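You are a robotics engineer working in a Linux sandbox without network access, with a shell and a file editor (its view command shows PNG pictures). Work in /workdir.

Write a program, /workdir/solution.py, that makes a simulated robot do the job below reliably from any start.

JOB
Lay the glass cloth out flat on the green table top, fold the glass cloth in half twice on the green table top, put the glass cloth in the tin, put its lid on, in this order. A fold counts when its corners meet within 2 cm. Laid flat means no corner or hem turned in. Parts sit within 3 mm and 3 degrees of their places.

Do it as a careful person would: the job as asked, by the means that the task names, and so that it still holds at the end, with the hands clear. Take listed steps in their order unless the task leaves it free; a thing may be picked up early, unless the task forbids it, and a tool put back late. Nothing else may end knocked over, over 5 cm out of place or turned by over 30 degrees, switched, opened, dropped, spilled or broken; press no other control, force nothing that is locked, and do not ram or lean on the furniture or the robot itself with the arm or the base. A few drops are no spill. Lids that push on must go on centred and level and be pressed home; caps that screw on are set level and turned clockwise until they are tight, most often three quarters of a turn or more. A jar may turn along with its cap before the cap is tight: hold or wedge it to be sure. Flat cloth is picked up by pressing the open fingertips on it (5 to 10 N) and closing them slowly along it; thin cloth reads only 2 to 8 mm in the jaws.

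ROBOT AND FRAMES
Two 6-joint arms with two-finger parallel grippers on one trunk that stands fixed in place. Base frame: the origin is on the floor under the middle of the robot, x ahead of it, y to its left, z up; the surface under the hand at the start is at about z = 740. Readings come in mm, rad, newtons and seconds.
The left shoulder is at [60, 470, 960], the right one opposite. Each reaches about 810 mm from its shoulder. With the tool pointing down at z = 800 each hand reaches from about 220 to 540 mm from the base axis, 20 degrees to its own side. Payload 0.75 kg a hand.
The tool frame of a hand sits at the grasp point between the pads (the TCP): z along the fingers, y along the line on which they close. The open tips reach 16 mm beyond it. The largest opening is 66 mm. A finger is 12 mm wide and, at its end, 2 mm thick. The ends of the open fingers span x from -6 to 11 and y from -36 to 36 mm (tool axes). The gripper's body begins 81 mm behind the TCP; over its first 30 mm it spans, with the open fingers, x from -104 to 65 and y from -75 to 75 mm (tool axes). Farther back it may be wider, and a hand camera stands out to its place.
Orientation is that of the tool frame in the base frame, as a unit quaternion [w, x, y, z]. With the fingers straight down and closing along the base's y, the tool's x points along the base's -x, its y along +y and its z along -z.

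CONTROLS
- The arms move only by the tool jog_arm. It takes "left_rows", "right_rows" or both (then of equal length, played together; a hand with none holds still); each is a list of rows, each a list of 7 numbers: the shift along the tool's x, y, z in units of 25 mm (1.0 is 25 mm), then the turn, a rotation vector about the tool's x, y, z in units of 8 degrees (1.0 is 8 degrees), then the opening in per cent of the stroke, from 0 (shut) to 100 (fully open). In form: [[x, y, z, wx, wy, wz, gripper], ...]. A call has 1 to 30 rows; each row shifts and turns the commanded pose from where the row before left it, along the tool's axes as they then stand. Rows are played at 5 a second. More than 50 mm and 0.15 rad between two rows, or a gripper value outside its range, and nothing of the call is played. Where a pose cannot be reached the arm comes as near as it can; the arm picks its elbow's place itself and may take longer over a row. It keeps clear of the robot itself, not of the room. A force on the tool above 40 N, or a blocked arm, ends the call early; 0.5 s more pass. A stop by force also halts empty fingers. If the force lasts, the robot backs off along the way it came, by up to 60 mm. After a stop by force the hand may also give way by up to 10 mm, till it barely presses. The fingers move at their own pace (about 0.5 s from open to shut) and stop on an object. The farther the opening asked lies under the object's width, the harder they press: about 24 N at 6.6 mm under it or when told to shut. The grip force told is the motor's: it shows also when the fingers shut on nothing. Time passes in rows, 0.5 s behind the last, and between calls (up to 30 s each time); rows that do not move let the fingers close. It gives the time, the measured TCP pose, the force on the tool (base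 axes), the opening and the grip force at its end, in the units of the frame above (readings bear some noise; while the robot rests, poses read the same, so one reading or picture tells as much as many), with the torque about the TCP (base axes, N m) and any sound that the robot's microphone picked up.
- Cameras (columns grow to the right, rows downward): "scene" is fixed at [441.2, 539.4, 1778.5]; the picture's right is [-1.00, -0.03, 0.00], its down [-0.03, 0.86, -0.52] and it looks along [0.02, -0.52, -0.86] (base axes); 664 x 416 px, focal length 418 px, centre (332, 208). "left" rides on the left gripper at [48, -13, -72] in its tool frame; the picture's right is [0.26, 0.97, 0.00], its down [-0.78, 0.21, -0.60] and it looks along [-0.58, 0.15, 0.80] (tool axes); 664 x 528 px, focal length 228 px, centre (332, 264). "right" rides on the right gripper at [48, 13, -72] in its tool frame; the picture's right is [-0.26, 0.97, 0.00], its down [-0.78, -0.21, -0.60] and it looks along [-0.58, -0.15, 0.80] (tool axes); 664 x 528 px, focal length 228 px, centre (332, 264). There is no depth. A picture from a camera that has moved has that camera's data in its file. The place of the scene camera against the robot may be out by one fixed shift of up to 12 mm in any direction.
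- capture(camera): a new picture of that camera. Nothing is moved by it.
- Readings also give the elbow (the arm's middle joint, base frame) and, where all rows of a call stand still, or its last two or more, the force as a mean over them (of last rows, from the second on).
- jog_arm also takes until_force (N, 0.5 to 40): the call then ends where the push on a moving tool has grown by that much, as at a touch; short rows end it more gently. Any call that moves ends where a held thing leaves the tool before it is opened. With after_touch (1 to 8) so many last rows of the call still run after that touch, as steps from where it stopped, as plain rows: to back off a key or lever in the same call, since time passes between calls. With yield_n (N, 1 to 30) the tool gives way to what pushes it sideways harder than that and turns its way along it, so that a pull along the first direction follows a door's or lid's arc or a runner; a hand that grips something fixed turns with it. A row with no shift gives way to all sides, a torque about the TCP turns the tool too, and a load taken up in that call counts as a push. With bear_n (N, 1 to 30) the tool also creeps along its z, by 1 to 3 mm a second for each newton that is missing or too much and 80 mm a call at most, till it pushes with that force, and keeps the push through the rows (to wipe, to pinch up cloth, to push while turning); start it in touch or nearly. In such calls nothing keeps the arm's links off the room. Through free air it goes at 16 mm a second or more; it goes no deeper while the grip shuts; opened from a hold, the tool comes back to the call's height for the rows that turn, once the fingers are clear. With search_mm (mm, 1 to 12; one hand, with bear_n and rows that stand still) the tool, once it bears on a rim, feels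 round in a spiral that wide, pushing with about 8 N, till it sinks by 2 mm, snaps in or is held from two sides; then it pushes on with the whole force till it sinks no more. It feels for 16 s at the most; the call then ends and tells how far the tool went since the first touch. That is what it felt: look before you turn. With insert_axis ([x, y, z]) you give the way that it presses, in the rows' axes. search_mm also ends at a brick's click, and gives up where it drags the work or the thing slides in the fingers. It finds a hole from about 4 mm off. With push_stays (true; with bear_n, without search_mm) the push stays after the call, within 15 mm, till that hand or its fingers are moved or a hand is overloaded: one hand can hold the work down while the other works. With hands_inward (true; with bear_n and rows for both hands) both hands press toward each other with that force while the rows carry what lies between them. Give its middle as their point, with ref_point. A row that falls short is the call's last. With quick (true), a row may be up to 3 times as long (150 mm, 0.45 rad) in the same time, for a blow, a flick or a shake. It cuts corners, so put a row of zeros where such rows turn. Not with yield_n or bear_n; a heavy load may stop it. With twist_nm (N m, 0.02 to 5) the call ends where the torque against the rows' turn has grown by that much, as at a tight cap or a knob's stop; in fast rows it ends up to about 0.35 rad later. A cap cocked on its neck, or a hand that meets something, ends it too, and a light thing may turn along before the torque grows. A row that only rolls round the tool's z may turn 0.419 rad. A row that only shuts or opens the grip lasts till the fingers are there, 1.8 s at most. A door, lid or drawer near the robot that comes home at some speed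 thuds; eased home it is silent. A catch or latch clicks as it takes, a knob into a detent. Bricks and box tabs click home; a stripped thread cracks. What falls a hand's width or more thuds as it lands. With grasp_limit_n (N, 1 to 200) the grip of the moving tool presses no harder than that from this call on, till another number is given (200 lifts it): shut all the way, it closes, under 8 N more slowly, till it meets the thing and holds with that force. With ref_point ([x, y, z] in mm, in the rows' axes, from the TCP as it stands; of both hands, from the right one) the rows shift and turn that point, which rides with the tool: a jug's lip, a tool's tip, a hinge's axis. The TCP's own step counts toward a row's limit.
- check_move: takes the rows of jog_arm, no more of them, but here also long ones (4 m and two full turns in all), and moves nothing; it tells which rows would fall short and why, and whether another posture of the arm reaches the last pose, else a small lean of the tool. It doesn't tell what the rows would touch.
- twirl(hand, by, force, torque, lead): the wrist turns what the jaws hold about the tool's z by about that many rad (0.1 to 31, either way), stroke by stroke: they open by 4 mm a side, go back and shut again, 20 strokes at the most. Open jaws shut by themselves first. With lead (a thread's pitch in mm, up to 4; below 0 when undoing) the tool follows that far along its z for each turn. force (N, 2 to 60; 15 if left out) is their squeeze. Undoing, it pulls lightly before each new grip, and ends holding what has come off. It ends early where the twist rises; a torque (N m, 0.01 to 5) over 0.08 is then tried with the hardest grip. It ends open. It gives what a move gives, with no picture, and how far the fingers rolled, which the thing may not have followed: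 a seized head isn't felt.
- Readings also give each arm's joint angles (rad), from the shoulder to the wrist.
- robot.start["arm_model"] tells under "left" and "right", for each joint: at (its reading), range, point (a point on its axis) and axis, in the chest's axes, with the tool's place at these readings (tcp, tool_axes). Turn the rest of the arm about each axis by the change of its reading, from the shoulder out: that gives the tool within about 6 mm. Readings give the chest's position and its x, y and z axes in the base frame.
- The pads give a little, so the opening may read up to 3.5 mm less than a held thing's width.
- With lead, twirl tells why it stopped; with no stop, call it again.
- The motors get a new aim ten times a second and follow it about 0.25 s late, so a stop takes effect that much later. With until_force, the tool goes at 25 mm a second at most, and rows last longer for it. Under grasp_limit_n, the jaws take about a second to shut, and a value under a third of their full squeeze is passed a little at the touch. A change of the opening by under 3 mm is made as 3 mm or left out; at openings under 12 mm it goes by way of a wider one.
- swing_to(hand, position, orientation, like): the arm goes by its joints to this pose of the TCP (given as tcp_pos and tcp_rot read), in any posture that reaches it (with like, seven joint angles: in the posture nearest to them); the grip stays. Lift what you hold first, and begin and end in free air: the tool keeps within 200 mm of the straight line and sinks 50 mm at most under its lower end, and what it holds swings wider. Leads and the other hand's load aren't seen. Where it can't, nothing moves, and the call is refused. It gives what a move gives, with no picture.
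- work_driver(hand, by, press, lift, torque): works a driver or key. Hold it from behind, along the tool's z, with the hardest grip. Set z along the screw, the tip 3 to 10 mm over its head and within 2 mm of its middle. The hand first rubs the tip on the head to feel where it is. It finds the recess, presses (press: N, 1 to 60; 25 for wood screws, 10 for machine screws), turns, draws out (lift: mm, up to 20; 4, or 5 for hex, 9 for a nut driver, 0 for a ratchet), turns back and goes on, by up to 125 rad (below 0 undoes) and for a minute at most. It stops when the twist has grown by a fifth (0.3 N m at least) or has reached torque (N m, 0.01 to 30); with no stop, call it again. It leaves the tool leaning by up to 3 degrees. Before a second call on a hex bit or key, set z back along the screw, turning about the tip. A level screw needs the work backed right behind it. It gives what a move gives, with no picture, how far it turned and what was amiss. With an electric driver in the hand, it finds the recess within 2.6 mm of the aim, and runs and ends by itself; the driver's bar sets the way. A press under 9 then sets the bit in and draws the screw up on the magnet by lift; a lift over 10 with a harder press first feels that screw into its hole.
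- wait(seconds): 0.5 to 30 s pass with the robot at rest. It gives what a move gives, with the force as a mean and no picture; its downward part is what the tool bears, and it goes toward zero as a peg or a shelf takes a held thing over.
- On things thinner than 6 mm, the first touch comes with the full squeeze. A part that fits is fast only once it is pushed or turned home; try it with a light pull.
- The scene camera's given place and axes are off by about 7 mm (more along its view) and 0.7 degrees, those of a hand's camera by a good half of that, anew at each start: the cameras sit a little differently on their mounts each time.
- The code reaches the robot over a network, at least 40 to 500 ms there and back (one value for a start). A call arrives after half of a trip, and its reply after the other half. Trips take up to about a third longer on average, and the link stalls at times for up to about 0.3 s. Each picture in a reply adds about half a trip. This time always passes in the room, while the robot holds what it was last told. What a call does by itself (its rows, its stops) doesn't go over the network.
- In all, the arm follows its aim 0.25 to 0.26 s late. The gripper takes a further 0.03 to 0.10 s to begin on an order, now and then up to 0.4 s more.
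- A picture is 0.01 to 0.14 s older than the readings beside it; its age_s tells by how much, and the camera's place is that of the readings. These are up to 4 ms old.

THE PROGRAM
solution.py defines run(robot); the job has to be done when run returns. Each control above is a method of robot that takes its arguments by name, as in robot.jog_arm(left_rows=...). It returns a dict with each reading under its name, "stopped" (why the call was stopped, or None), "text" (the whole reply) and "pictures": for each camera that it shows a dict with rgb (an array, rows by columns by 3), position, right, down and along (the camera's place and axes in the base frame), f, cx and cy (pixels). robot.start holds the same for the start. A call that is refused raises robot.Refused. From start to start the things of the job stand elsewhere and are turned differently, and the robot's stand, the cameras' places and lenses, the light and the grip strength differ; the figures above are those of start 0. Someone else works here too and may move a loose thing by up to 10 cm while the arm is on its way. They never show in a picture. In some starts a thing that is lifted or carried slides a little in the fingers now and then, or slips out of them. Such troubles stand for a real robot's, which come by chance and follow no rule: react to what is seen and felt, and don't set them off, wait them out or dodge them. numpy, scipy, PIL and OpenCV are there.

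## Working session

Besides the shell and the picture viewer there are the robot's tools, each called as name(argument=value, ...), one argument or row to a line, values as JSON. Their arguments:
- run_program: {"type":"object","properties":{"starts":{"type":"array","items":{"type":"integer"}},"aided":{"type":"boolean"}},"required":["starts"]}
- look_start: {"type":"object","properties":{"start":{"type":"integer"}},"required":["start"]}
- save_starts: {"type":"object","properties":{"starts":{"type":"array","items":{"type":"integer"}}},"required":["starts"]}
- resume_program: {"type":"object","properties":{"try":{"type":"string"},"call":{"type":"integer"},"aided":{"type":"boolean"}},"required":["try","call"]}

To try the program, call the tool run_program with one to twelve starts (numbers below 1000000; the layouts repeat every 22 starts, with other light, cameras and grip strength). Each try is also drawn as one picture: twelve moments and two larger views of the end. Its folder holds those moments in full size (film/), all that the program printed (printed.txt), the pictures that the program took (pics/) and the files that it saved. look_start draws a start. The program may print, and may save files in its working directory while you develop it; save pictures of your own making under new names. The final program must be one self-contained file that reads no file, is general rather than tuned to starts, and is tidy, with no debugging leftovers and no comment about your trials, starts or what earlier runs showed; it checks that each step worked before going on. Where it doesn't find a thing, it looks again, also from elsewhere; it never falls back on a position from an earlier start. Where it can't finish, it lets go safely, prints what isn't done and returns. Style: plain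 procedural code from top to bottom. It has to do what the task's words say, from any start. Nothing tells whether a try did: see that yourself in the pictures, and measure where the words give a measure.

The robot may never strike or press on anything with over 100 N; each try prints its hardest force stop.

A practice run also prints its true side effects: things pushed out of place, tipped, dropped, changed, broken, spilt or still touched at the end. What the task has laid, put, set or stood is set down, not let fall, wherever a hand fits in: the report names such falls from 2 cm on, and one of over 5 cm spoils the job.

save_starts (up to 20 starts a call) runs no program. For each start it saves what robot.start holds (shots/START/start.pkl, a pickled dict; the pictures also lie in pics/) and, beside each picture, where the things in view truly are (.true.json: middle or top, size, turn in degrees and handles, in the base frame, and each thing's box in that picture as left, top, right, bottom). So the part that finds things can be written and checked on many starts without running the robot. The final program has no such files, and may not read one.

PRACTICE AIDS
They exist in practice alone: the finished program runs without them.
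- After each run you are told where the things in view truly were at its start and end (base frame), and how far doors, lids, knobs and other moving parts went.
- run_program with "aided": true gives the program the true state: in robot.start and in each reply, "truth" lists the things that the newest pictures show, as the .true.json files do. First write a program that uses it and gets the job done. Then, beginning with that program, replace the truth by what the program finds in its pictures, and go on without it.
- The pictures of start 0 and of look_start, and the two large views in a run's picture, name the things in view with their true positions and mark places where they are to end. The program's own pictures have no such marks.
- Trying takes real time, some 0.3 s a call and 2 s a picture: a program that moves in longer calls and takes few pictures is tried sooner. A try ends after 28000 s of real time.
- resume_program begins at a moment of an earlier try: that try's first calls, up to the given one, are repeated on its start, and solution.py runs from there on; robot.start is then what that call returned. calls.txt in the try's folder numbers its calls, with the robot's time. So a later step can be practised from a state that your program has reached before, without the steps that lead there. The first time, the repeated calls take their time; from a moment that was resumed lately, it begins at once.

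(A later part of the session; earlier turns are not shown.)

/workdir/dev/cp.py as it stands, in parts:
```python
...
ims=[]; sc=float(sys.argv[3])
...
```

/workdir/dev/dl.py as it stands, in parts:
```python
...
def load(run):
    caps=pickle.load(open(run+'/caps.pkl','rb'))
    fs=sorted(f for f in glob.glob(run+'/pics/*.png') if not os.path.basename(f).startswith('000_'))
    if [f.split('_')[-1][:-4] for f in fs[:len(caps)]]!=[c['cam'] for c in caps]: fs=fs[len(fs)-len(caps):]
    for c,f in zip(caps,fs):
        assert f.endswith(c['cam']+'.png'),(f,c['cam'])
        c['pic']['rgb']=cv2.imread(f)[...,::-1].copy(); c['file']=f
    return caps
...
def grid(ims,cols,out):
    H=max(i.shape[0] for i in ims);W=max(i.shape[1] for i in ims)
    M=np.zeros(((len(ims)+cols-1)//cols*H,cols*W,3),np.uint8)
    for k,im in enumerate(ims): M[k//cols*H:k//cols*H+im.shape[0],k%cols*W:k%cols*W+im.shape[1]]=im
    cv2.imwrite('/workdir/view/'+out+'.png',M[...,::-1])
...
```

```bash
cd /workdir; for s in 0 1 2 3 4 5 6 7 8 9 10; do echo "== $s"; grep -hE 'ENDS (out|laid|up|pressed|brushed|done)| AIM | lower | stroke ' runs/049_start$s/log.txt | tail -11 | sed 's/, /,/g' | cut -c1-200; done
```

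```text
== 0
253.3 ENDS out l top (-78 -12 123) (-74 -20 130) low (0 0 9) (0 0 1) hp 11 lp 8 max 151 xy 79 tip (-80 -24 114) ref (424 62 740) g (2.30 4.6)
253.3 lower [428.3 66.1] [443.9 -110.2] 5.8 181
258.3 ENDS laid l top (-25 -2 25) (-21 -8 32) low (0 0 8) (0 0 1) hp 10 lp 7 max 39 xy 25 tip (-26 -16 19) ref (425 64 740) g (2.70 4.6)
258.3 AIM [1.43 4.3 -0.00] ([-3.4 -1.29 4.0] [1.79 2.89 1.52])
261.1 ENDS up l top (1 -5 10) (26 -7 1) low (0 0 7) (0 0 1) hp 27 lp 6 max 28 xy 27 tip (0 -13 60) ref (425 64 740) g (28.5 27.4)
267.8 ENDS pressed l top (0 -3 10) (26 -6 1) low (0 0 6) (0 0 1) hp 27 lp 5 max 27 xy 27 tip (-44 -21 7) ref (426 63 740) g (11.4 11.4)
267.8 stroke left 69.9
267.8 stroke right 44.0
270.5 ENDS brushed l top (2 -2 9) (26 -6 1) low (0 0 6) (0 0 1) hp 27 lp 5 max 28 xy 28 tip (-17 -25 7) ref (416 68 740) g (65.4 40.7)
272.0 ENDS done l top (0 -3 10) (26 -6 1) low (0 0 6) (0 0 1) hp 28 lp 5 max 28 xy 28 tip (-13 21 84) ref (416 70 740) g (65.4 40.7)
== 1
298.4 ENDS out l top (-86 -6 111) (-80 -12 125) low (0 0 3) (0 0 1) hp 16 lp 2 max 148 xy 86 tip (-81 -16 113) ref (430 78 740) g (2.90 2.70)
298.4 lower [432.7 78.0] [431.7 -99.5] 0.30 181
303.9 ENDS laid l top (-28 -10 19) (-21 -12 33) low (1 0 5) (-1 0 3) hp 16 lp 3 max 38 xy 30 tip (-23 -18 22) ref (429 78 740) g (2.90 2.70)
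303.9 AIM [0.19 5.4 -0.00] ([1.02 -2.11 6.6] [-1.45 5.5 1.60])
307.1 ENDS up l top (8 -6 20) (20 -12 10) low (1 0 2) (-1 0 1) hp 17 lp 2 max 26 xy 24 tip (-2 -17 55) ref (429 78 740) g (27.7 27.6)
313.8 ENDS pressed l top (8 -6 21) (20 -12 10) low (1 0 2) (-1 0 1) hp 17 lp 2 max 26 xy 24 tip (-42 -20 5) ref (429 78 740) g (11.8 11.6)
313.8 stroke left 71.2
313.8 stroke right 76.2
317.1 ENDS brushed l top (20 -6 10) (22 -8 9) low (0 0 2) (0 0 1) hp 3 lp 2 max 25 xy 24 tip (-15 -24 5) ref (418 82 740) g (64.8 62.3)
318.8 ENDS done l top (16 -4 17) (20 -10 10) low (0 0 2) (0 0 1) hp 10 lp 1 max 25 xy 23 tip (-9 17 83) ref (416 86 740) g (64.8 62.5)
== 2
364.5 ENDS out l top (-72 -18 115) (-64 -28 131) low (2 2 16) (-2 -2 9) hp 21 lp 9 max 139 xy 77 tip (-68 -27 116) ref (412 86 740) g (4.8 6.2)
364.5 lower [418.1 92.3] [430.7 -83.7] 4.0 181
371.3 ENDS laid l top (-26 -5 18) (-17 -14 34) low (2 1 13) (-2 -1 8) hp 20 lp 7 max 33 xy 29 tip (-21 -13 19) ref (412 88 740) g (4.6 4.8)
371.3 AIM [4.0 3.2 -0.00] ([0.14 -0.19 3.9] [0.89 5.5 2.15])
375.1 ENDS up l top (12 -4 22) (26 -8 3) low (2 0 6) (-2 0 4) hp 24 lp 5 max 29 xy 29 tip (-3 -11 58) ref (414 88 740) g (27.6 27.7)
382.7 ENDS pressed l top (12 -4 21) (26 -8 3) low (2 0 6) (-2 0 3) hp 23 lp 5 max 29 xy 29 tip (-43 -15 5) ref (414 88 740) g (11.6 11.8)
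382.7 stroke left 75.2
382.7 stroke right None
386.9 ENDS brushed l top (26 2 2) (28 2 1) low (2 0 1) (-2 0 1) hp 3 lp 5 max 31 xy 31 tip (-14 -17 4) ref (404 92 740) g (64.5 44.2)
389.0 ENDS done l top (22 2 15) (28 -2 1) low (2 0 4) (-2 0 2) hp 16 lp 5 max 31 xy 31 tip (-13 26 86) ref (406 92 740) g (64.5 44.7)
== 3
381.2 ENDS brushed l top (-338 -22 0) (-347 -21 1) low (-3 1 7) (3 -1 8) hp 9 lp 6 max 351 xy 351 tip (-314 -30 3) ref (616 89 740) g (46.1 46.7)
425.6 ENDS out l top (-76 -14 122) (-67 -20 137) low (-3 2 7) (3 -2 8) hp 18 lp 7 max 148 xy 80 tip (-84 -25 113) ref (429 86 740) g (2.60 2.90)
425.6 lower [430.0 87.1] [445.8 -86.0] 3.9 177
430.9 ENDS laid l top (-20 -4 24) (-10 -8 38) low (-3 2 4) (3 -2 5) hp 18 lp 7 max 36 xy 23 tip (-28 -17 17) ref (429 88 740) g (2.60 2.90)
430.9 AIM [3.1 3.5 -0.00] ([-2.27 0.87 1.68] [-1.79 5.2 1.48])
433.8 ENDS up l top (1 -2 15) (26 -2 1) low (-3 2 4) (3 -2 5) hp 29 lp 7 max 29 xy 29 tip (-3 -16 58) ref (430 88 740) g (28.4 28.1)
440.2 ENDS pressed l top (2 -4 16) (26 -2 1) low (-4 2 5) (4 -2 5) hp 28 lp 8 max 31 xy 30 tip (-46 -20 5) ref (430 88 740) g (11.3 12.2)
440.2 stroke left 68.3
440.2 stroke right 49.3
443.1 ENDS brushed l top (6 2 9) (26 0 1) low (-4 2 5) (4 -2 2) hp 22 lp 9 max 30 xy 30 tip (-19 -29 5) ref (418 94 740) g (65.0 45.8)
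444.7 ENDS done l top (4 4 9) (25 4 1) low (-4 2 3) (4 -2 2) hp 22 lp 9 max 29 xy 29 tip (-15 19 82) ref (419 94 740) g (65.0 46.1)
== 4
440.7 ENDS out l top (-83 6 119) (-80 -6 125) low (1 6 8) (-1 -6 7) hp 13 lp 13 max 143 xy 84 tip (-86 -6 115) ref (432 68 740) g (2.40 4.9)
440.7 lower [434.2 74.2] [439.7 -102.9] 1.30 182
448.8 ENDS laid l top (-26 0 22) (-23 -10 28) low (2 6 4) (-2 -6 6) hp 12 lp 14 max 39 xy 30 tip (-29 -12 18) ref (433 70 740) g (2.40 4.9)
448.8 AIM [1.36 3.8 -0.00] ([-2.98 -0.95 3.1] [2.00 4.8 1.59])
453.1 ENDS up l top (-4 2 17) (18 -2 21) low (2 7 6) (-2 -7 6) hp 22 lp 14 max 25 xy 21 tip (-6 -10 56) ref (434 69 740) g (28.3 27.6)
461.7 ENDS pressed l top (-4 2 18) (16 -2 24) low (2 8 6) (-2 -8 6) hp 20 lp 15 max 25 xy 19 tip (-47 -15 8) ref (434 68 740) g (12.2 11.9)
461.7 stroke left 71.9
461.7 stroke right 68.2
466.8 ENDS brushed l top (2 2 7) (20 4 1) low (2 8 4) (-2 -8 3) hp 19 lp 16 max 26 xy 25 tip (-20 -16 7) ref (422 68 740) g (65.1 64.8)
469.4 ENDS done l top (4 2 11) (22 4 8) low (2 8 6) (-2 -8 5) hp 18 lp 16 max 27 xy 26 tip (-16 27 84) ref (421 72 740) g (64.8 64.4)
== 5
296.8 ENDS out r top (-86 2 128) (-80 -6 135) low (0 0 3) (0 0 1) hp 12 lp 2 max 157 xy 87 tip (-94 -13 113) ref (440 -76 740) g (2.30 3.9)
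296.8 lower [434.2 101.8] [436.7 -73.1] 0.34 178
301.7 ENDS laid r top (-22 -5 31) (-16 -12 38) low (0 0 4) (0 0 1) hp 12 lp 3 max 42 xy 23 tip (-31 -18 17) ref (438 -77 740) g (2.30 3.9)
301.7 AIM [2.63 -4.6 -0.00] ([-2.49 -7.6 2.18] [-1.04 -0.30 2.31])
304.6 ENDS up r top (6 6 5) (16 2 1) low (0 0 3) (0 0 1) hp 11 lp 2 max 16 xy 16 tip (-9 -21 56) ref (438 -78 740) g (28.3 28.1)
310.5 ENDS pressed r top (6 6 5) (16 2 1) low (0 0 3) (0 0 1) hp 11 lp 2 max 16 xy 16 tip (-51 -22 5) ref (438 -78 740) g (12.4 12.0)
310.5 stroke left 66.9
310.5 stroke right 62.2
313.3 ENDS brushed r top (6 6 4) (16 2 1) low (0 0 2) (0 0 1) hp 10 lp 2 max 16 xy 16 tip (-27 -23 4) ref (430 -76 740) g (59.3 63.7)
314.8 ENDS done r top (6 6 5) (16 4 1) low (0 0 2) (0 0 1) hp 11 lp 1 max 16 xy 16 tip (-22 18 83) ref (428 -80 740) g (59.3 63.7)
== 6
266.2 lower [444.7 56.4] [436.6 -116.4] -3.2 177
268.9 ENDS out l top (-78 -6 128) (-84 -11 120) low (2 -2 2) (-2 2 2) hp 11 lp 6 max 149 xy 86 tip (-89 -10 114) ref (448 55 740) g (2.20 2.50)
268.9 lower [442.1 58.5] [436.6 -116.8] -3.2 181
274.1 ENDS laid l top (-26 -4 28) (-32 -11 23) low (1 -2 1) (-1 2 1) hp 10 lp 4 max 41 xy 34 tip (-38 -10 17) ref (449 55 740) g (2.20 2.50)
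274.1 AIM [0.78 4.4 -0.00] ([-1.95 -0.29 1.81] [-1.46 5.8 1.57])
277.2 ENDS up l top (8 -18 1) (-3 -16 13) low (1 -2 1) (-1 2 1) hp 16 lp 4 max 22 xy 21 tip (-7 -11 60) ref (449 56 740) g (28.2 27.6)
283.5 ENDS pressed l top (8 -16 1) (-3 -18 13) low (1 -2 1) (-1 2 1) hp 16 lp 4 max 23 xy 20 tip (-55 -11 2) ref (449 56 740) g (12.1 12.4)
283.5 stroke left 67.5
283.5 stroke right 48.3
286.5 ENDS brushed l top (23 -15 1) (19 -19 3) low (1 -2 1) (-1 2 2) hp 6 lp 5 max 29 xy 29 tip (-29 -18 2) ref (440 62 740) g (62.0 45.0)
288.1 ENDS done l top (22 -16 1) (18 -20 3) low (0 -2 1) (0 2 2) hp 6 lp 3 max 29 xy 29 tip (-22 24 84) ref (440 62 740) g (62.0 45.3)
== 7
288.4 ENDS out r top (-84 3 121) (-84 2 120) low (2 -7 4) (-2 7 1) hp 1 lp 15 max 146 xy 87 tip (-86 -6 114) ref (434 -72 740) g (3.0 1.70)
288.4 lower [431.4 77.5] [432.8 -80.9] 0.88 166
295.7 ENDS laid r top (-28 3 26) (-28 3 24) low (2 -7 5) (-2 7 1) hp 2 lp 15 max 37 xy 31 tip (-29 -6 19) ref (434 -72 740) g (3.0 1.70)
295.7 AIM [1.17 -4.4 -0.00] ([-1.86 -7.1 1.80] [0.59 0.71 4.0])
299.8 ENDS up r top (3 12 9) (-4 12 7) low (2 -8 2) (-2 8 1) hp 7 lp 16 max 21 xy 20 tip (-4 -9 60) ref (434 -72 740) g (28.1 27.7)
307.6 ENDS pressed r top (2 11 10) (-6 9 9) low (3 -6 3) (-3 6 1) hp 8 lp 14 max 18 xy 17 tip (-48 -12 7) ref (435 -74 740) g (12.2 11.6)
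307.6 stroke left 63.9
307.6 stroke right 54.4
312.2 ENDS brushed r top (2 10 2) (-4 12 3) low (2 -6 1) (-2 6 1) hp 6 lp 14 max 20 xy 20 tip (-27 -15 6) ref (426 -74 740) g (51.5 60.7)
314.4 ENDS done r top (2 10 3) (-4 12 3) low (2 -6 3) (-2 6 1) hp 6 lp 13 max 19 xy 19 tip (-23 28 85) ref (424 -79 740) g (51.8 60.4)
== 8
275.8 lower [442.2 116.1] [450.6 -48.8] 3.2 169
278.2 ENDS out r top (-84 6 112) (-84 4 112) low (0 0 4) (0 0 1) hp 2 lp 3 max 139 xy 85 tip (-95 -13 102) ref (454 -52 740) g (2.30 2.30)
278.2 lower [441.6 122.4] [449.0 -49.1] 3.1 177
282.9 ENDS laid r top (-26 10 14) (-26 8 13) low (0 0 9) (0 0 1) hp 2 lp 8 max 32 xy 29 tip (-36 -12 7) ref (456 -47 740) g (2.30 2.30)
282.9 AIM [10.0 -1.39 0.00] ([1.03 -3.6 -8.2] [0.58 0.23 -8.3])
285.7 ENDS up r top (-14 2 21) (-9 -1 14) low (0 -1 3) (0 1 1) hp 9 lp 3 max 24 xy 14 tip (-28 -10 46) ref (468 -46 740) g (28.3 28.3)
290.9 ENDS pressed r top (-14 2 22) (-8 -1 14) low (0 -1 3) (0 1 1) hp 10 lp 3 max 25 xy 14 tip (-70 -10 5) ref (470 -44 740) g (12.3 12.4)
290.9 stroke left 58.1
290.9 stroke right 64.5
293.6 ENDS brushed r top (-12 4 5) (-6 0 2) low (0 0 1) (0 0 1) hp 7 lp 1 max 13 xy 13 tip (-45 -17 5) ref (460 -46 740) g (61.0 54.2)
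295.1 ENDS done r top (-12 2 14) (-6 0 8) low (0 0 3) (0 0 1) hp 9 lp 2 max 17 xy 12 tip (-38 24 69) ref (456 -56 740) g (61.4 54.8)
== 9
303.6 lower [450.5 29.7] [436.8 -143.2] -3.5 177
308.0 ENDS out l top (-83 0 119) (-82 1 117) low (3 0 6) (-3 0 3) hp 2 lp 7 max 142 xy 86 tip (-88 -12 113) ref (447 30 740) g (2.40 2.40)
308.0 lower [450.7 29.3] [436.6 -143.7] -3.3 177
315.2 ENDS laid l top (-21 -2 22) (-20 -1 20) low (3 0 6) (-3 0 3) hp 2 lp 7 max 29 xy 24 tip (-25 -17 18) ref (447 31 740) g (2.40 2.40)
315.2 AIM [6.4 3.5 -0.00] ([0.30 -1.44 2.80] [2.64 4.9 0.49])
319.2 ENDS up l top (10 -12 17) (14 -4 4) low (4 0 2) (-4 0 1) hp 16 lp 7 max 24 xy 18 tip (0 -22 58) ref (446 34 740) g (28.3 28.3)
327.4 ENDS pressed l top (12 -12 16) (16 -4 5) low (4 0 2) (-4 0 1) hp 13 lp 7 max 25 xy 19 tip (-43 -19 7) ref (446 34 740) g (12.5 12.5)
327.4 stroke left 62.4
327.4 stroke right 78.6
331.9 ENDS brushed l top (16 -10 3) (19 -5 1) low (3 1 1) (-3 -1 1) hp 6 lp 6 max 22 xy 22 tip (-19 -30 7) ref (434 39 740) g (59.5 64.3)
334.1 ENDS done l top (15 -10 10) (18 -5 1) low (3 1 2) (-3 -1 1) hp 11 lp 6 max 22 xy 21 tip (-12 13 83) ref (433 44 740) g (59.3 64.6)
== 10
294.7 ENDS out l top (-75 -7 122) (-67 -18 137) low (-1 1 6) (1 -1 1) hp 20 lp 6 max 153 xy 76 tip (-87 -21 112) ref (431 73 740) g (2.20 4.1)
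294.7 lower [424.6 70.0] [429.8 -105.8] 1.61 179
300.2 ENDS laid l top (-22 -4 25) (-12 -13 39) low (0 1 8) (0 -1 1) hp 19 lp 7 max 42 xy 23 tip (-35 -19 17) ref (430 73 740) g (2.20 4.1)
300.2 AIM [3.7 4.1 -0.00] ([-1.33 0.06 1.80] [2.23 5.0 1.78])
303.5 ENDS up l top (12 4 10) (28 -4 1) low (-1 0 8) (1 0 1) hp 20 lp 7 max 30 xy 29 tip (-13 -18 56) ref (431 74 740) g (28.5 28.1)
313.1 ENDS pressed l top (12 4 10) (28 -2 1) low (-1 0 8) (1 0 1) hp 20 lp 7 max 30 xy 29 tip (-53 -23 5) ref (431 74 740) g (12.6 11.8)
313.1 stroke left 75.5
313.1 stroke right 68.8
316.9 ENDS brushed l top (14 4 5) (30 1 1) low (0 -1 4) (0 1 1) hp 16 lp 4 max 30 xy 30 tip (-27 -31 5) ref (420 79 740) g (64.8 65.1)
318.9 ENDS done l top (13 5 3) (29 2 1) low (-1 -1 3) (1 1 1) hp 16 lp 3 max 30 xy 30 tip (-23 14 82) ref (420 83 740) g (64.8 65.5)
```

```bash
cd /workdir; cat dev/cp.py | head -40; for s in 0 1 2 3 4 5 6 7 8 9 10; do grep -hE 'ENDS (up|done)' runs/049_start$s/log.txt | tail -2 | awk -v s=$s '{printf "%s:%s:%s ", s,$1,$4}'; done
```

```text
# cp.py out cols scale run:start:time+cam[:...]  first picture of that camera at or after the time
import sys; sys.path.insert(0,'/workdir/dev')
import dl,cv2,numpy as np
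ims=[]; sc=float(sys.argv[3])
for a in sys.argv[4:]:
    run,s,*ts=a.split(':'); caps=dl.load('/workdir/runs/%s_start%s'%(run,s))
    for t in ts:
        h={'l':'left','r':'right','s':'scene'}[t[-1]]
        c=[c for c in caps if c['cam']==h and c['read']['time']>=float(t[:-1])-.06][0]; im=c['pic']['rgb']
        im=cv2.resize(im[30:300,200:540],(664,528),interpolation=cv2.INTER_CUBIC) if h=='scene' else im
        im=cv2.resize(im,None,fx=sc,fy=sc,interpolation=cv2.INTER_AREA)
        cv2.putText(im,'%s %.0f%s'%(s,c['read']['time'],h[0]),(2,12),0,.45,(255,255,0),1); ims.append(im)
dl.grid(ims,int(sys.argv[2]),sys.argv[1])
0:261.1:l 0:272.0:l 1:307.1:l 1:318.8:l 2:375.1:l 2:389.0:l 3:433.8:l 3:444.7:l 4:453.1:l 4:469.4:l 5:304.6:r 5:314.8:r 6:277.2:l 6:288.1:l 7:299.8:r 7:314.4:r 8:285.7:r 8:295.1:r 9:319.2:l 9:334.1:l 10:303.5:l 10:318.9:l 
```

```bash
cd /workdir; cat > dev/cq.py <<'EOF'
# cq.py out cols x0 y0 x1 y1 zoom run:start:time+cam ...  cropped hand pictures
import sys; sys.path.insert(0,'/workdir/dev')
import dl,cv2,numpy as np
x0,y0,x1,y1=map(int,sys.argv[3:7]); sc=float(sys.argv[7]); ims=[]
for a in sys.argv[8:]:
    run,s,*ts=a.split(':'); caps=dl.load('/workdir/runs/%s_start%s'%(run,s))
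    for t in ts:
        h={'l':'left','r':'right','s':'scene'}[t[-1]]
        c=[c for c in caps if c['cam']==h and c['read']['time']>=float(t[:-1])-.06][0]; im=c['pic']['rgb'][y0:y1,x0:x1]
        im=cv2.resize(im,None,fx=sc,fy=sc,interpolation=cv2.INTER_CUBIC if sc>1 else cv2.INTER_AREA)
        cv2.putText(im,'%s %.0f%s'%(s,c['read']['time'],h[0]),(2,12),0,.45,(255,255,0),1); ims.append(im)
dl.grid(ims,int(sys.argv[2]),sys.argv[1])
EOF
python3 dev/cp.py a 4 0.6 049:0:261.1l:272.0l 049:3:433.8l:444.7l 049:4:453.1l:469.4l 049:10:303.5l:318.9l 049:1:307.1l:318.8l 049:2:375.1l:389l
```

```text
(no output)
```

View /workdir/view/a.png

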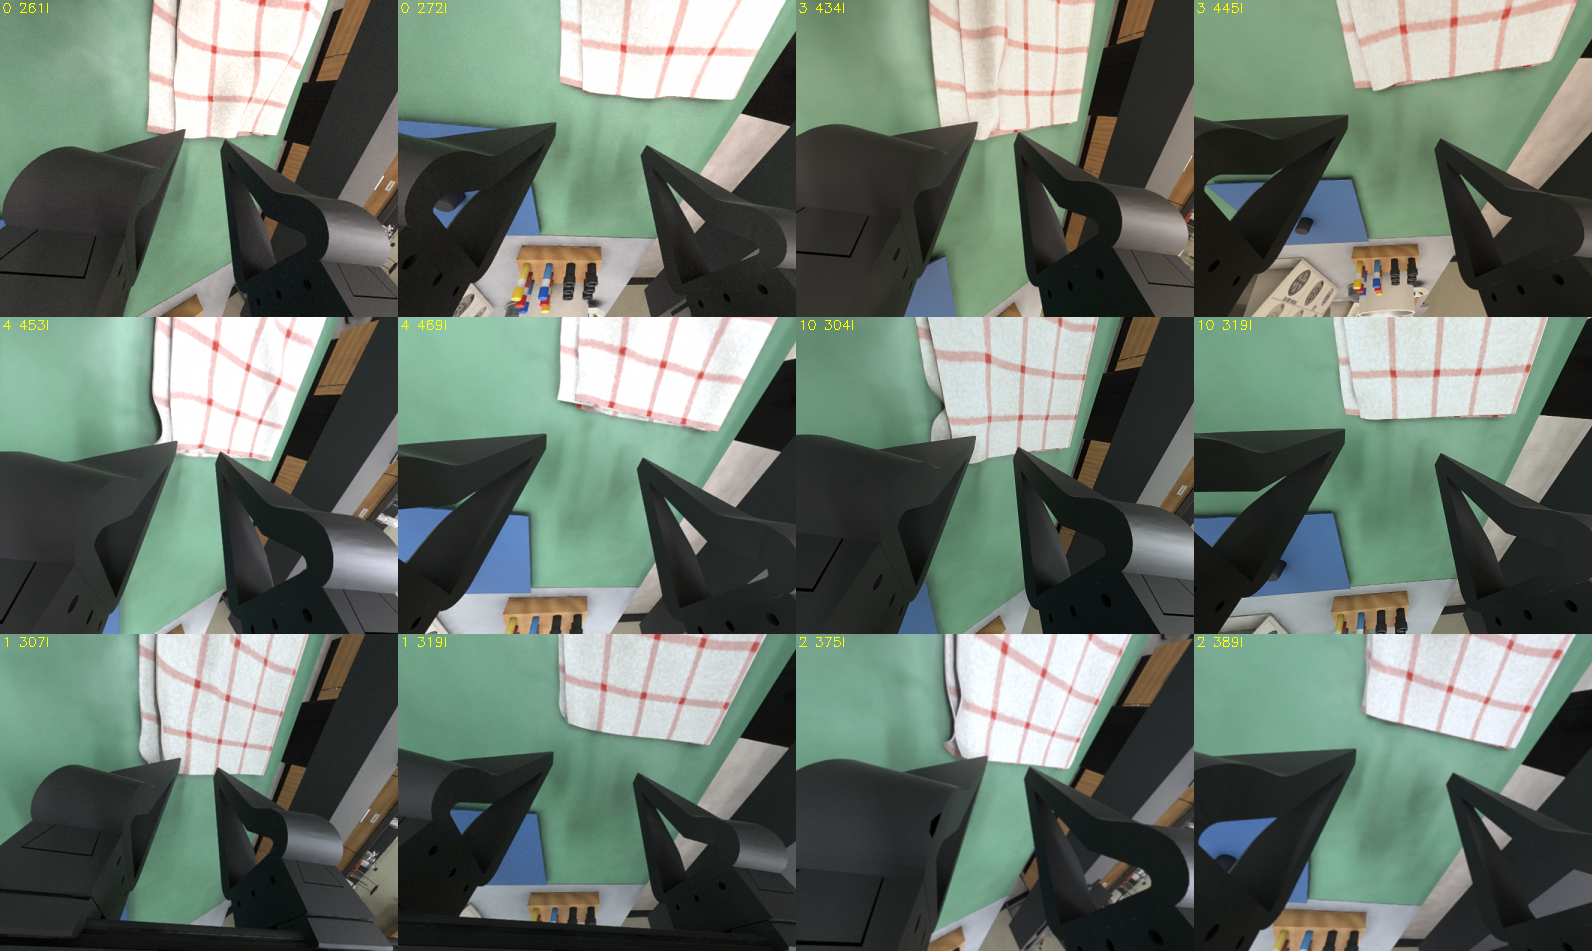

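```bash
cd /workdir; for s in 0 1 2 3 4 5 6 7 8 9 10; do echo "== $s"; awk '/ENDS out/{exit} /ROUND 1/{buf=""} / depth | ENDS (taken|lifted)| closed |REBITE/{buf=buf"\n"$0} END{print buf}' runs/049_start$s/log.txt | sed 's/, /,/g; s/low.*hp/hp/; s/lp.* g / g /' | awk '/depth/{printf "%s:%s ",substr($3,1,1),$4; next} NF{print ""; printf "%s",$0}' | cut -c1-150; echo; done; grep -h -A1 'in tin' runs/049_start*/log.txt | grep -E 'in tin|folded' | cut -c1-200;  grep -h 'LOST' runs/049_start*/log.txt | cut -c1-330 | head -40
```

```text
== 0
l:7.6 r:9.7 
243.0 closed left=([15.0 -3.8 3.3] 6.1) right=([23.1 0.32 5.1] 4.6)
244.5 ENDS taken l top (-4 10 11) (-4 2 18) hp 11  g (2.70 4.6)
246.1 ENDS lifted l top (-3 11 12) (-3 2 19) hp 11  g (2.30 4.6)

== 1
l:4.2 r:11.4 l:9.1 r:11.5 r:7.3 
287.1 closed left=([18.9 -3.5 2.38] 4.2) right=([18.5 2.30 2.59] 3.2)
289.0 ENDS taken l top (-4 11 -1) (-5 6 13) hp 15  g (2.90 2.70)
290.8 ENDS lifted l top (-4 11 -1) (-4 6 14) hp 16  g (2.90 2.70)

== 2
l:6.5 r:12.0 r:9.3 
350.9 closed left=([16.7 2.36 1.21] 6.3) right=([22.8 4.6 6.4] 7.1)
353.0 ENDS taken l top (-7 8 0) (-7 -2 17) hp 20  g (6.2 7.1)
355.2 ENDS lifted l top (-6 9 0) (-5 -1 17) hp 20  g (6.2 7.0)

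== 3
l:4.1 r:9.7 l:8.6 
415.1 closed left=([15.9 -2.23 3.0] 2.60) right=([14.9 2.70 4.6] 3.2)
416.6 ENDS taken l top (0 10 11) (1 4 31) hp 21  g (2.60 2.90)
418.2 ENDS lifted l top (1 10 11) (3 4 30) hp 20  g (2.60 2.90)

== 4
l:11.8 r:10.5 l:10.6 r:9.5 l:8.9 
425.9 closed left=([18.8 -2.48 5.3] 2.80) right=([20.7 3.1 2.42] 4.9)
428.2 ENDS taken l top (-2 13 6) (-2 2 12) hp 13  g (2.40 4.9)
430.8 ENDS lifted l top (-1 12 6) (-1 1 12) hp 13  g (2.40 4.9)

== 5
l:9.5 r:11.0 r:9.2 
286.3 closed left=([17.8 -5.6 6.0] 4.1) right=([16.7 3.8 3.3] 2.30)
288.1 ENDS taken r top (1 14 14) (3 7 24) hp 12  g (2.30 4.1)
289.6 ENDS lifted r top (1 14 14) (4 7 23) hp 12  g (2.30 4.1)

== 6
l:5.6 r:12.4 r:9.3 
255.2 closed left=([16.8 -0.77 0.30] 2.50) right=([22.4 3.8 4.9] 2.50)
257.0 ENDS taken l top (4 3 15) (3 -2 5) hp 11  g (2.20 2.50)
258.6 ENDS lifted l top (4 4 15) (3 -2 5) hp 12  g (2.20 2.50)

== 7
l:9.3 r:12.2 r:9.8 
266.0 REBITE left=10.9
274.9 closed left=([16.9 -7.5 6.1] 4.6) right=([19.1 3.4 3.6] 5.3)
277.0 ENDS taken r top (-3 8 7) (-2 7 5) hp 2  g (3.0 2.00)
279.3 ENDS lifted r top (-2 8 8) (-1 7 6) hp 2  g (3.0 2.00)

== 8
l:12.5 r:7.3 l:9.9 
262.4 REBITE right=7.8
265.6 closed left=([17.5 -4.6 3.5] 2.40) right=([13.0 4.6 2.76] 2.30)
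267.1 ENDS taken r top (3 17 12) (4 16 13) hp 2  g (2.30 2.30)
268.6 ENDS lifted r top (4 17 13) (5 16 14) hp 2  g (2.30 2.30)

== 9
l:5.5 r:7.8 
289.4 closed left=([15.9 -6.0 3.8] 6.7) right=([20.6 -1.28 6.0] 3.6)
291.4 ENDS taken l top (-2 9 10) (0 11 11) hp 3  g (2.40 3.6)
293.6 ENDS lifted l top (-1 10 10) (0 11 11) hp 2  g (2.40 3.6)

== 10
l:8.0 r:11.2 r:9.1 
279.6 REBITE left=7.8
282.9 closed left=([16.8 -2.79 1.20] 2.60) right=([16.9 0.30 -3.3] 4.4)
284.7 ENDS taken l top (6 14 12) (6 1 29) hp 21  g (2.20 4.1)
286.7 ENDS lifted l top (6 15 11) (8 3 28) hp 21  g (2.20 4.1)

379.3 in tin 98.7 0.29
379.3 folded? ([196.7 162.7 178.5 217.2] [8.2 3.7 1.78 3.7] [10.0 1.05 0.88 1.17])
387.3 in tin 96.7 0.29
387.3 folded? ([204.4 185.9 167.7 187.7] [-0.41 1.97 2.43 4.1] [1.26 2.29 0.90 7.1])
427.5 in tin 96.9 0.30
427.5 folded? ([193.5 192.3 190.5 184.3] [8.2 5.8 10.3 13.1] [3.5 3.1 1.81 9.2])
469.8 in tin 100.8 0.30
469.8 folded? ([205.7 195.8 171.9 182.4] [4.6 -1.91 7.2 -1.95] [8.2 5.1 1.41 7.7])
502.9 in tin 101.0 0.29
502.9 folded? ([198.2 179.0 170.5 192.3] [-0.23 -0.19 1.76 0.76] [4.9 3.8 2.80 6.7])
369.0 in tin 97.4 0.30
369.0 folded? ([197.5 185.8 183.4 181.9] [-2.23 1.82 6.8 1.31] [5.1 3.8 1.49 5.5])
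348.8 in tin 102.6 0.30
348.8 folded? ([199.7 177.4 182.8 189.0] [0.16 6.0 5.4 8.6] [8.2 2.65 2.23 5.3])
393.7 in tin 98.2 0.30
393.7 folded? ([199.5 184.1 186.9 180.3] [-0.88 2.90 7.0 -1.20] [1.58 1.90 2.24 1.60])
349.4 in tin 97.3 0.28
349.4 folded? ([175.6 182.8 191.4 184.0] [6.1 -1.67 3.3 10.9] [3.2 1.35 0.87 4.9])
406.3 in tin 97.7 0.30
406.3 folded? ([195.4 185.4 183.1 190.6] [-0.38 2.25 7.4 0.90] [1.46 2.85 1.22 6.3])
318.5 LOST stopped in row 1 (right hand): the held thing left the tool; the commanded pose is now the measured one ((right [401.2 -264.1 759.1] [392.5 -261.4 749.0])) (right joints allow a turn about the tool's z of: [2.793, -3.316] stopped in row 1 (right hand): the held thing left the tool; the commanded pose is now the measur
353.3 LOST stopped in row 4 (right hand): the force on the tool passed its limit at 40 N (the readings are from after the stop); the commanded pose is now the measured one ((right [376.2 -288.0 758.3] [376.5 -250.5 756.5])) (right joints allow a turn about the tool's z of: [2.618, -3.491] stops so far: 1, the hardest at 40 N sto
356.1 LOST stopped in row 1 (right hand): the held thing left the tool; the commanded pose is now the measured one ((right [376.4 -255.1 758.5] [376.5 -250.5 756.5])) (right joints allow a turn about the tool's z of: [2.793, -3.316] stops so far: 1, the hardest at 40 N stopped in row 1 (right hand): the held thing left the tool;
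390.3 LOST stopped in row 5 (right hand): the held thing left the tool; the commanded pose is now the measured one ((right [412.7 -482.4 763.1] [410.9 -481.6 762.0])) (right joints allow a turn about the tool's z of: [2.967, -2.967] stops so far: 1, the hardest at 40 N stopped in row 5 (right hand): the held thing left the tool;
365.9 LOST stopped in row 5 (right hand): the held thing left the tool; the commanded pose is now the measured one ((right [408.0 -194.6 756.3] [400.4 -179.9 747.9])) (right joints allow a turn about the tool's z of: [2.618, -3.316] stopped in row 5 (right hand): the held thing left the tool; the commanded pose is now the measur
366.4 LOST stopped in row 1 (right hand): the held thing left the tool; the commanded pose is now the measured one ((right [408.0 -194.6 756.3] [400.4 -179.9 747.9])) (right joints allow a turn about the tool's z of: [2.618, -3.316] stopped in row 1 (right hand): the held thing left the tool; the commanded pose is now the measur
368.7 LOST stopped in row 5 (right hand): the force on the tool passed its limit at 40 N (the readings are from after the stop); the commanded pose is now the measured one ((right [392.2 -183.2 758.0] [389.6 -157.3 751.4])) (right joints allow a turn about the tool's z of: [2.269, -3.665] stops so far: 1, the hardest at 40 N sto
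404.8 LOST stopped in row 5 (right hand): the force on the tool passed its limit at 40 N (the readings are from after the stop); the commanded pose is now the measured one ((right [369.0 -157.3 758.0] [372.3 -129.3 755.4])) (right joints allow a turn about the tool's z of: [2.269, -3.84] stops so far: 2, the hardest at 40 N stop
483.9 LOST None ((left [233.9 5.1 759.1] [227.9 10.4 749.8])) (left hand out of reach, approached as far as the arm can: row 2 (row 2: the arm would meet the robot's body; short by 9.0 mm and 0.0 rad) left joints allow a turn about the tool's z of: [0.0, -0.524] stops so far: 2, the hardest at 40 N)
484.8 LOST None ((left [233.8 5.2 758.9] [226.8 13.0 745.4])) (left hand out of reach, approached as far as the arm can: row 1 (row 1: the arm would meet the robot's body; short by 9.0 mm and 0.0 rad) left joints allow a turn about the tool's z of: [0.0, -0.524] stops so far: 2, the hardest at 40 N)
485.7 LOST None ((left [233.7 5.3 758.7] [225.9 15.5 740.9])) (left hand out of reach, approached as far as the arm can: row 1 (row 1: the arm would meet the robot's body; short by 7.0 mm and 0.0 rad) left joints allow a turn about the tool's z of: [0.0, -0.524] stops so far: 2, the hardest at 40 N)
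486.6 LOST None ((left [233.5 5.4 758.6] [225.0 18.1 736.3])) (left hand out of reach, approached as far as the arm can: row 1 (row 1: the arm would meet the robot's body; short by 9.0 mm and 0.0 rad) left joints allow a turn about the tool's z of: [0.0, -0.524] stops so far: 2, the hardest at 40 N)
487.5 LOST None ((left [233.4 5.9 758.5] [224.0 20.7 731.8])) (left hand out of reach, approached as far as the arm can: row 1 (row 1: the arm would meet the robot's body; short by 8.0 mm and 0.0 rad) left joints allow a turn about the tool's z of: [0.0, -0.524] stops so far: 2, the hardest at 40 N)
488.4 LOST None ((left [233.3 6.1 758.3] [223.1 23.3 727.3])) (left hand out of reach, approached as far as the arm can: row 1 (row 1: the arm would meet the robot's body; short by 9.0 mm and 0.0 rad) left joints allow a turn about the tool's z of: [0.0, -0.524] stops so far: 2, the hardest at 40 N)
 67.5 LOST stopped in row 4 (left hand): the held thing left the tool; the commanded pose is now the measured one ((left [475.4 60.1 767.6] [478.2 59.7 772.8])) (left joints allow a turn about the tool's z of: [4.189, -1.745] stopped in row 4 (left hand): the held thing left the tool; the commanded pose is now the measured one)
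 89.9 LOST stopped in row 4 (left hand): the held thing left the tool; the commanded pose is now the measured one ((left [474.3 70.9 772.1] [476.7 70.7 772.7])) (left joints allow a turn about the tool's z of: [4.189, -1.745] stopped in row 4 (left hand): the held thing left the tool; the commanded pose is now the measured one)
402.4 LOST stopped in row 5 (right hand): the held thing left the tool; the commanded pose is now the measured one ((left [413.7 329.8 757.5] [405.7 325.2 752.1]) (right [273.5 132.6 753.8] [278.2 127.7 741.6])) (left joints allow a turn about the tool's z of: [2.443, -3.491] right joints allow a turn about the tool's z of: [4.0
406.7 LOST stopped in row 1 (right hand): the held thing left the tool; the commanded pose is now the measured one ((left [411.3 324.0 757.4] [405.7 325.2 752.1]) (right [273.5 133.1 753.4] [278.2 127.7 741.6])) (left joints allow a turn about the tool's z of: [2.443, -3.491] right joints allow a turn about the tool's z of: [4.0
467.3 LOST stopped in row 1 (right hand): the held thing left the tool; the commanded pose is now the measured one ((left [270.4 289.5 757.3] [267.4 290.3 754.1]) (right [262.6 1.50 756.1] [259.6 -0.48 748.6])) (left joints allow a turn about the tool's z of: [3.665, -2.443] right joints allow a turn about the tool's z of: [1.74
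448.7 LOST stopped in row 5 (right hand): the held thing left the tool; the commanded pose is now the measured one ((right [404.7 -157.4 756.5] [400.2 -144.5 748.6])) (right joints allow a turn about the tool's z of: [2.443, -3.665] stopped in row 5 (right hand): the held thing left the tool; the commanded pose is now the measur
451.6 LOST stopped in row 1 (right hand): the held thing left the tool; the commanded pose is now the measured one ((right [406.7 -150.6 756.0] [400.2 -144.5 748.6])) (right joints allow a turn about the tool's z of: [2.443, -3.665] stopped in row 1 (right hand): the held thing left the tool; the commanded pose is now the measur
 60.4 LOST stopped in row 5 (left hand): the held thing left the tool; the commanded pose is now the measured one ((left [397.5 -30.1 766.2] [402.8 -30.6 768.0])) (left joints allow a turn about the tool's z of: [2.269, -3.665] stopped in row 5 (left hand): the held thing left the tool; the commanded pose is now the measured one
222.6 LOST stopped in row 1 (left hand): the force on the tool passed its limit at 42 N (the readings are from after the stop); the commanded pose is now the measured one ((left [438.7 167.8 774.7] [461.9 167.5 765.3]) (right [462.6 -161.2 777.4] [464.8 -161.4 773.4])) (left joints allow a turn about the tool's z of: [1.92, -4.0
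310.9 LOST stopped in row 1 (left hand): the held thing left the tool; the commanded pose is now the measured one ((left [293.4 67.8 755.6] [295.0 72.1 751.9]) (right [312.0 -81.5 765.2] [313.9 -86.0 759.6])) (left joints allow a turn about the tool's z of: [5.585, -0.524] right joints allow a turn about the tool's z of: [4.712,
360.9 LOST stopped in row 1 (left hand): the held thing left the tool; the commanded pose is now the measured one ((left [290.3 65.4 755.9] [293.4 69.4 751.9]) (right [314.1 -85.3 764.8] [315.9 -89.6 759.6])) (left joints allow a turn about the tool's z of: [5.585, -0.524] right joints allow a turn about the tool's z of: [4.712,
409.3 LOST stopped in row 1 (left hand): the held thing left the tool; the commanded pose is now the measured one ((left [289.2 61.6 755.6] [290.2 65.2 751.8]) (right [316.5 -85.3 765.2] [318.9 -89.0 759.7])) (left joints allow a turn about the tool's z of: [5.585, -0.349] right joints allow a turn about the tool's z of: [4.712,
485.9 LOST stopped in row 5 (right hand): the force on the tool passed its limit at 49 N (the readings are from after the stop); the commanded pose is now the measured one ((right [393.8 -206.5 760.8] [396.2 -177.9 758.0])) (right joints allow a turn about the tool's z of: [2.443, -3.491] stops so far: 2, the hardest at 49 N sto
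515.6 LOST stopped in row 4 (right hand): the held thing left the tool; the commanded pose is now the measured one ((right [411.8 -381.5 764.1] [409.5 -383.2 759.6])) (right joints allow a turn about the tool's z of: [2.967, -2.967] stops so far: 2, the hardest at 49 N stopped in row 4 (right hand): the held thing left the tool;
539.0 LOST stopped in row 5 (right hand): the force on the tool passed its limit at 40 N (the readings are from after the stop); the commanded pose is now the measured one ((right [402.4 -190.1 757.0] [394.5 -158.9 745.5])) (right joints allow a turn about the tool's z of: [2.269, -3.665] stops so far: 1, the hardest at 40 N sto
541.9 LOST stopped in row 1 (right hand): the force on the tool passed its limit at 40 N (the readings are from after the stop); the commanded pose is now the measured one ((right [404.8 -176.7 756.6] [394.5 -158.9 745.5])) (right joints allow a turn about the tool's z of: [2.443, -3.491] stops so far: 2, the hardest at 40 N sto
332.3 LOST stopped in row 5 (right hand): the held thing left the tool; the commanded pose is now the measured one ((right [415.0 -174.5 762.4] [406.0 -163.1 753.9])) (right joints allow a turn about the tool's z of: [2.618, -3.316] stopped in row 5 (right hand): the held thing left the tool; the commanded pose is now the measur
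332.8 LOST stopped in row 1 (right hand): the held thing left the tool; the commanded pose is now the measured one ((right [415.1 -174.5 762.5] [406.0 -163.1 753.9])) (right joints allow a turn about the tool's z of: [2.618, -3.316] stopped in row 1 (right hand): the held thing left the tool; the commanded pose is now the measur
380.6 LOST stopped in row 7 (left hand): the held thing left the tool; the commanded pose is now the measured one ((left [435.7 203.2 803.8] [351.0 -1.96 801.1])) (left joints allow a turn about the tool's z of: [3.316, -2.618] stopped in row 7 (left hand): the held thing left the tool; the commanded pose is now the measured one
375.8 LOST stopped in row 1 (right hand): the held thing left the tool; the commanded pose is now the measured one ((right [404.9 -87.6 758.4] [397.5 -84.0 748.3])) (right joints allow a turn about the tool's z of: [2.269, -3.84] stopped in row 1 (right hand): the held thing left the tool; the commanded pose is now the measured 
409.1 LOST stopped in row 5 (right hand): the held thing left the tool; the commanded pose is now the measured one ((right [415.0 -283.1 764.5] [412.6 -283.2 760.8])) (right joints allow a turn about the tool's z of: [2.967, -3.142] stopped in row 5 (right hand): the held thing left the tool; the commanded pose is now the measur
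 86.4 LOST stopped in row 5 (right hand): the held thing left the tool; the commanded pose is now the measured one ((left [348.1 181.2 763.0] [351.7 175.3 769.9]) (right [387.0 15.1 770.4] [383.8 18.7 770.4])) (left joints allow a turn about the tool's z of: [3.84, -2.094] right joints allow a turn about the tool's z of: [2.618,
173.4 LOST stopped in row 4 (left hand): the held thing left the tool; the commanded pose is now the measured one ((left [605.6 233.3 797.7] [615.8 227.4 848.0]) (right [602.5 -151.6 797.4] [609.5 -145.8 846.3])) (left joints allow a turn about the tool's z of: [3.491, -2.618] right joints allow a turn about the tool's z of: [2.
332.8 LOST stopped in row 4 (right hand): the force on the tool passed its limit at 40 N (the readings are from after the stop); the commanded pose is now the measured one ((right [414.2 -77.3 757.8] [413.1 -46.8 752.0])) (right joints allow a turn about the tool's z of: [2.269, -3.665] stops so far: 1, the hardest at 40 N stopp
433.0 LOST stopped in row 1 (left hand): the held thing left the tool; the commanded pose is now the measured one ((left [340.9 38.0 764.1] [329.2 41.3 751.7]) (right [295.8 -31.6 760.0] [294.9 -35.7 750.1])) (left joints allow a turn about the tool's z of: [0.175, -2.443] right joints allow a turn about the tool's z of: [0.175,
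388.5 LOST stopped in row 1 (right hand): the held thing left the tool; the commanded pose is now the measured one ((right [405.2 -278.5 759.5] [399.8 -275.6 753.6])) (right joints allow a turn about the tool's z of: [2.793, -3.142] stopped in row 1 (right hand): the held thing left the tool; the commanded pose is now the measur
```

```bash
cd /workdir; python3 - <<'EOF'
import cv2,glob,numpy as np,sys
sys.path.insert(0,'dev'); import dl
ims=[]
for s in (0,1,2,3,5,6,7,8,9,10):
    f=sorted(glob.glob('runs/049_start%d/d*_tin.png'%s))[0]; im=cv2.imread(f)[...,::-1].copy(); im=cv2.resize(im[50:280,50:280],(380,380),interpolation=cv2.INTER_CUBIC); cv2.putText(im,str(s),(2,14),0,.5,(255,255,0),1); ims.append(im)
dl.grid(ims,4,'a')
EOF
```

```text
(no output)
```

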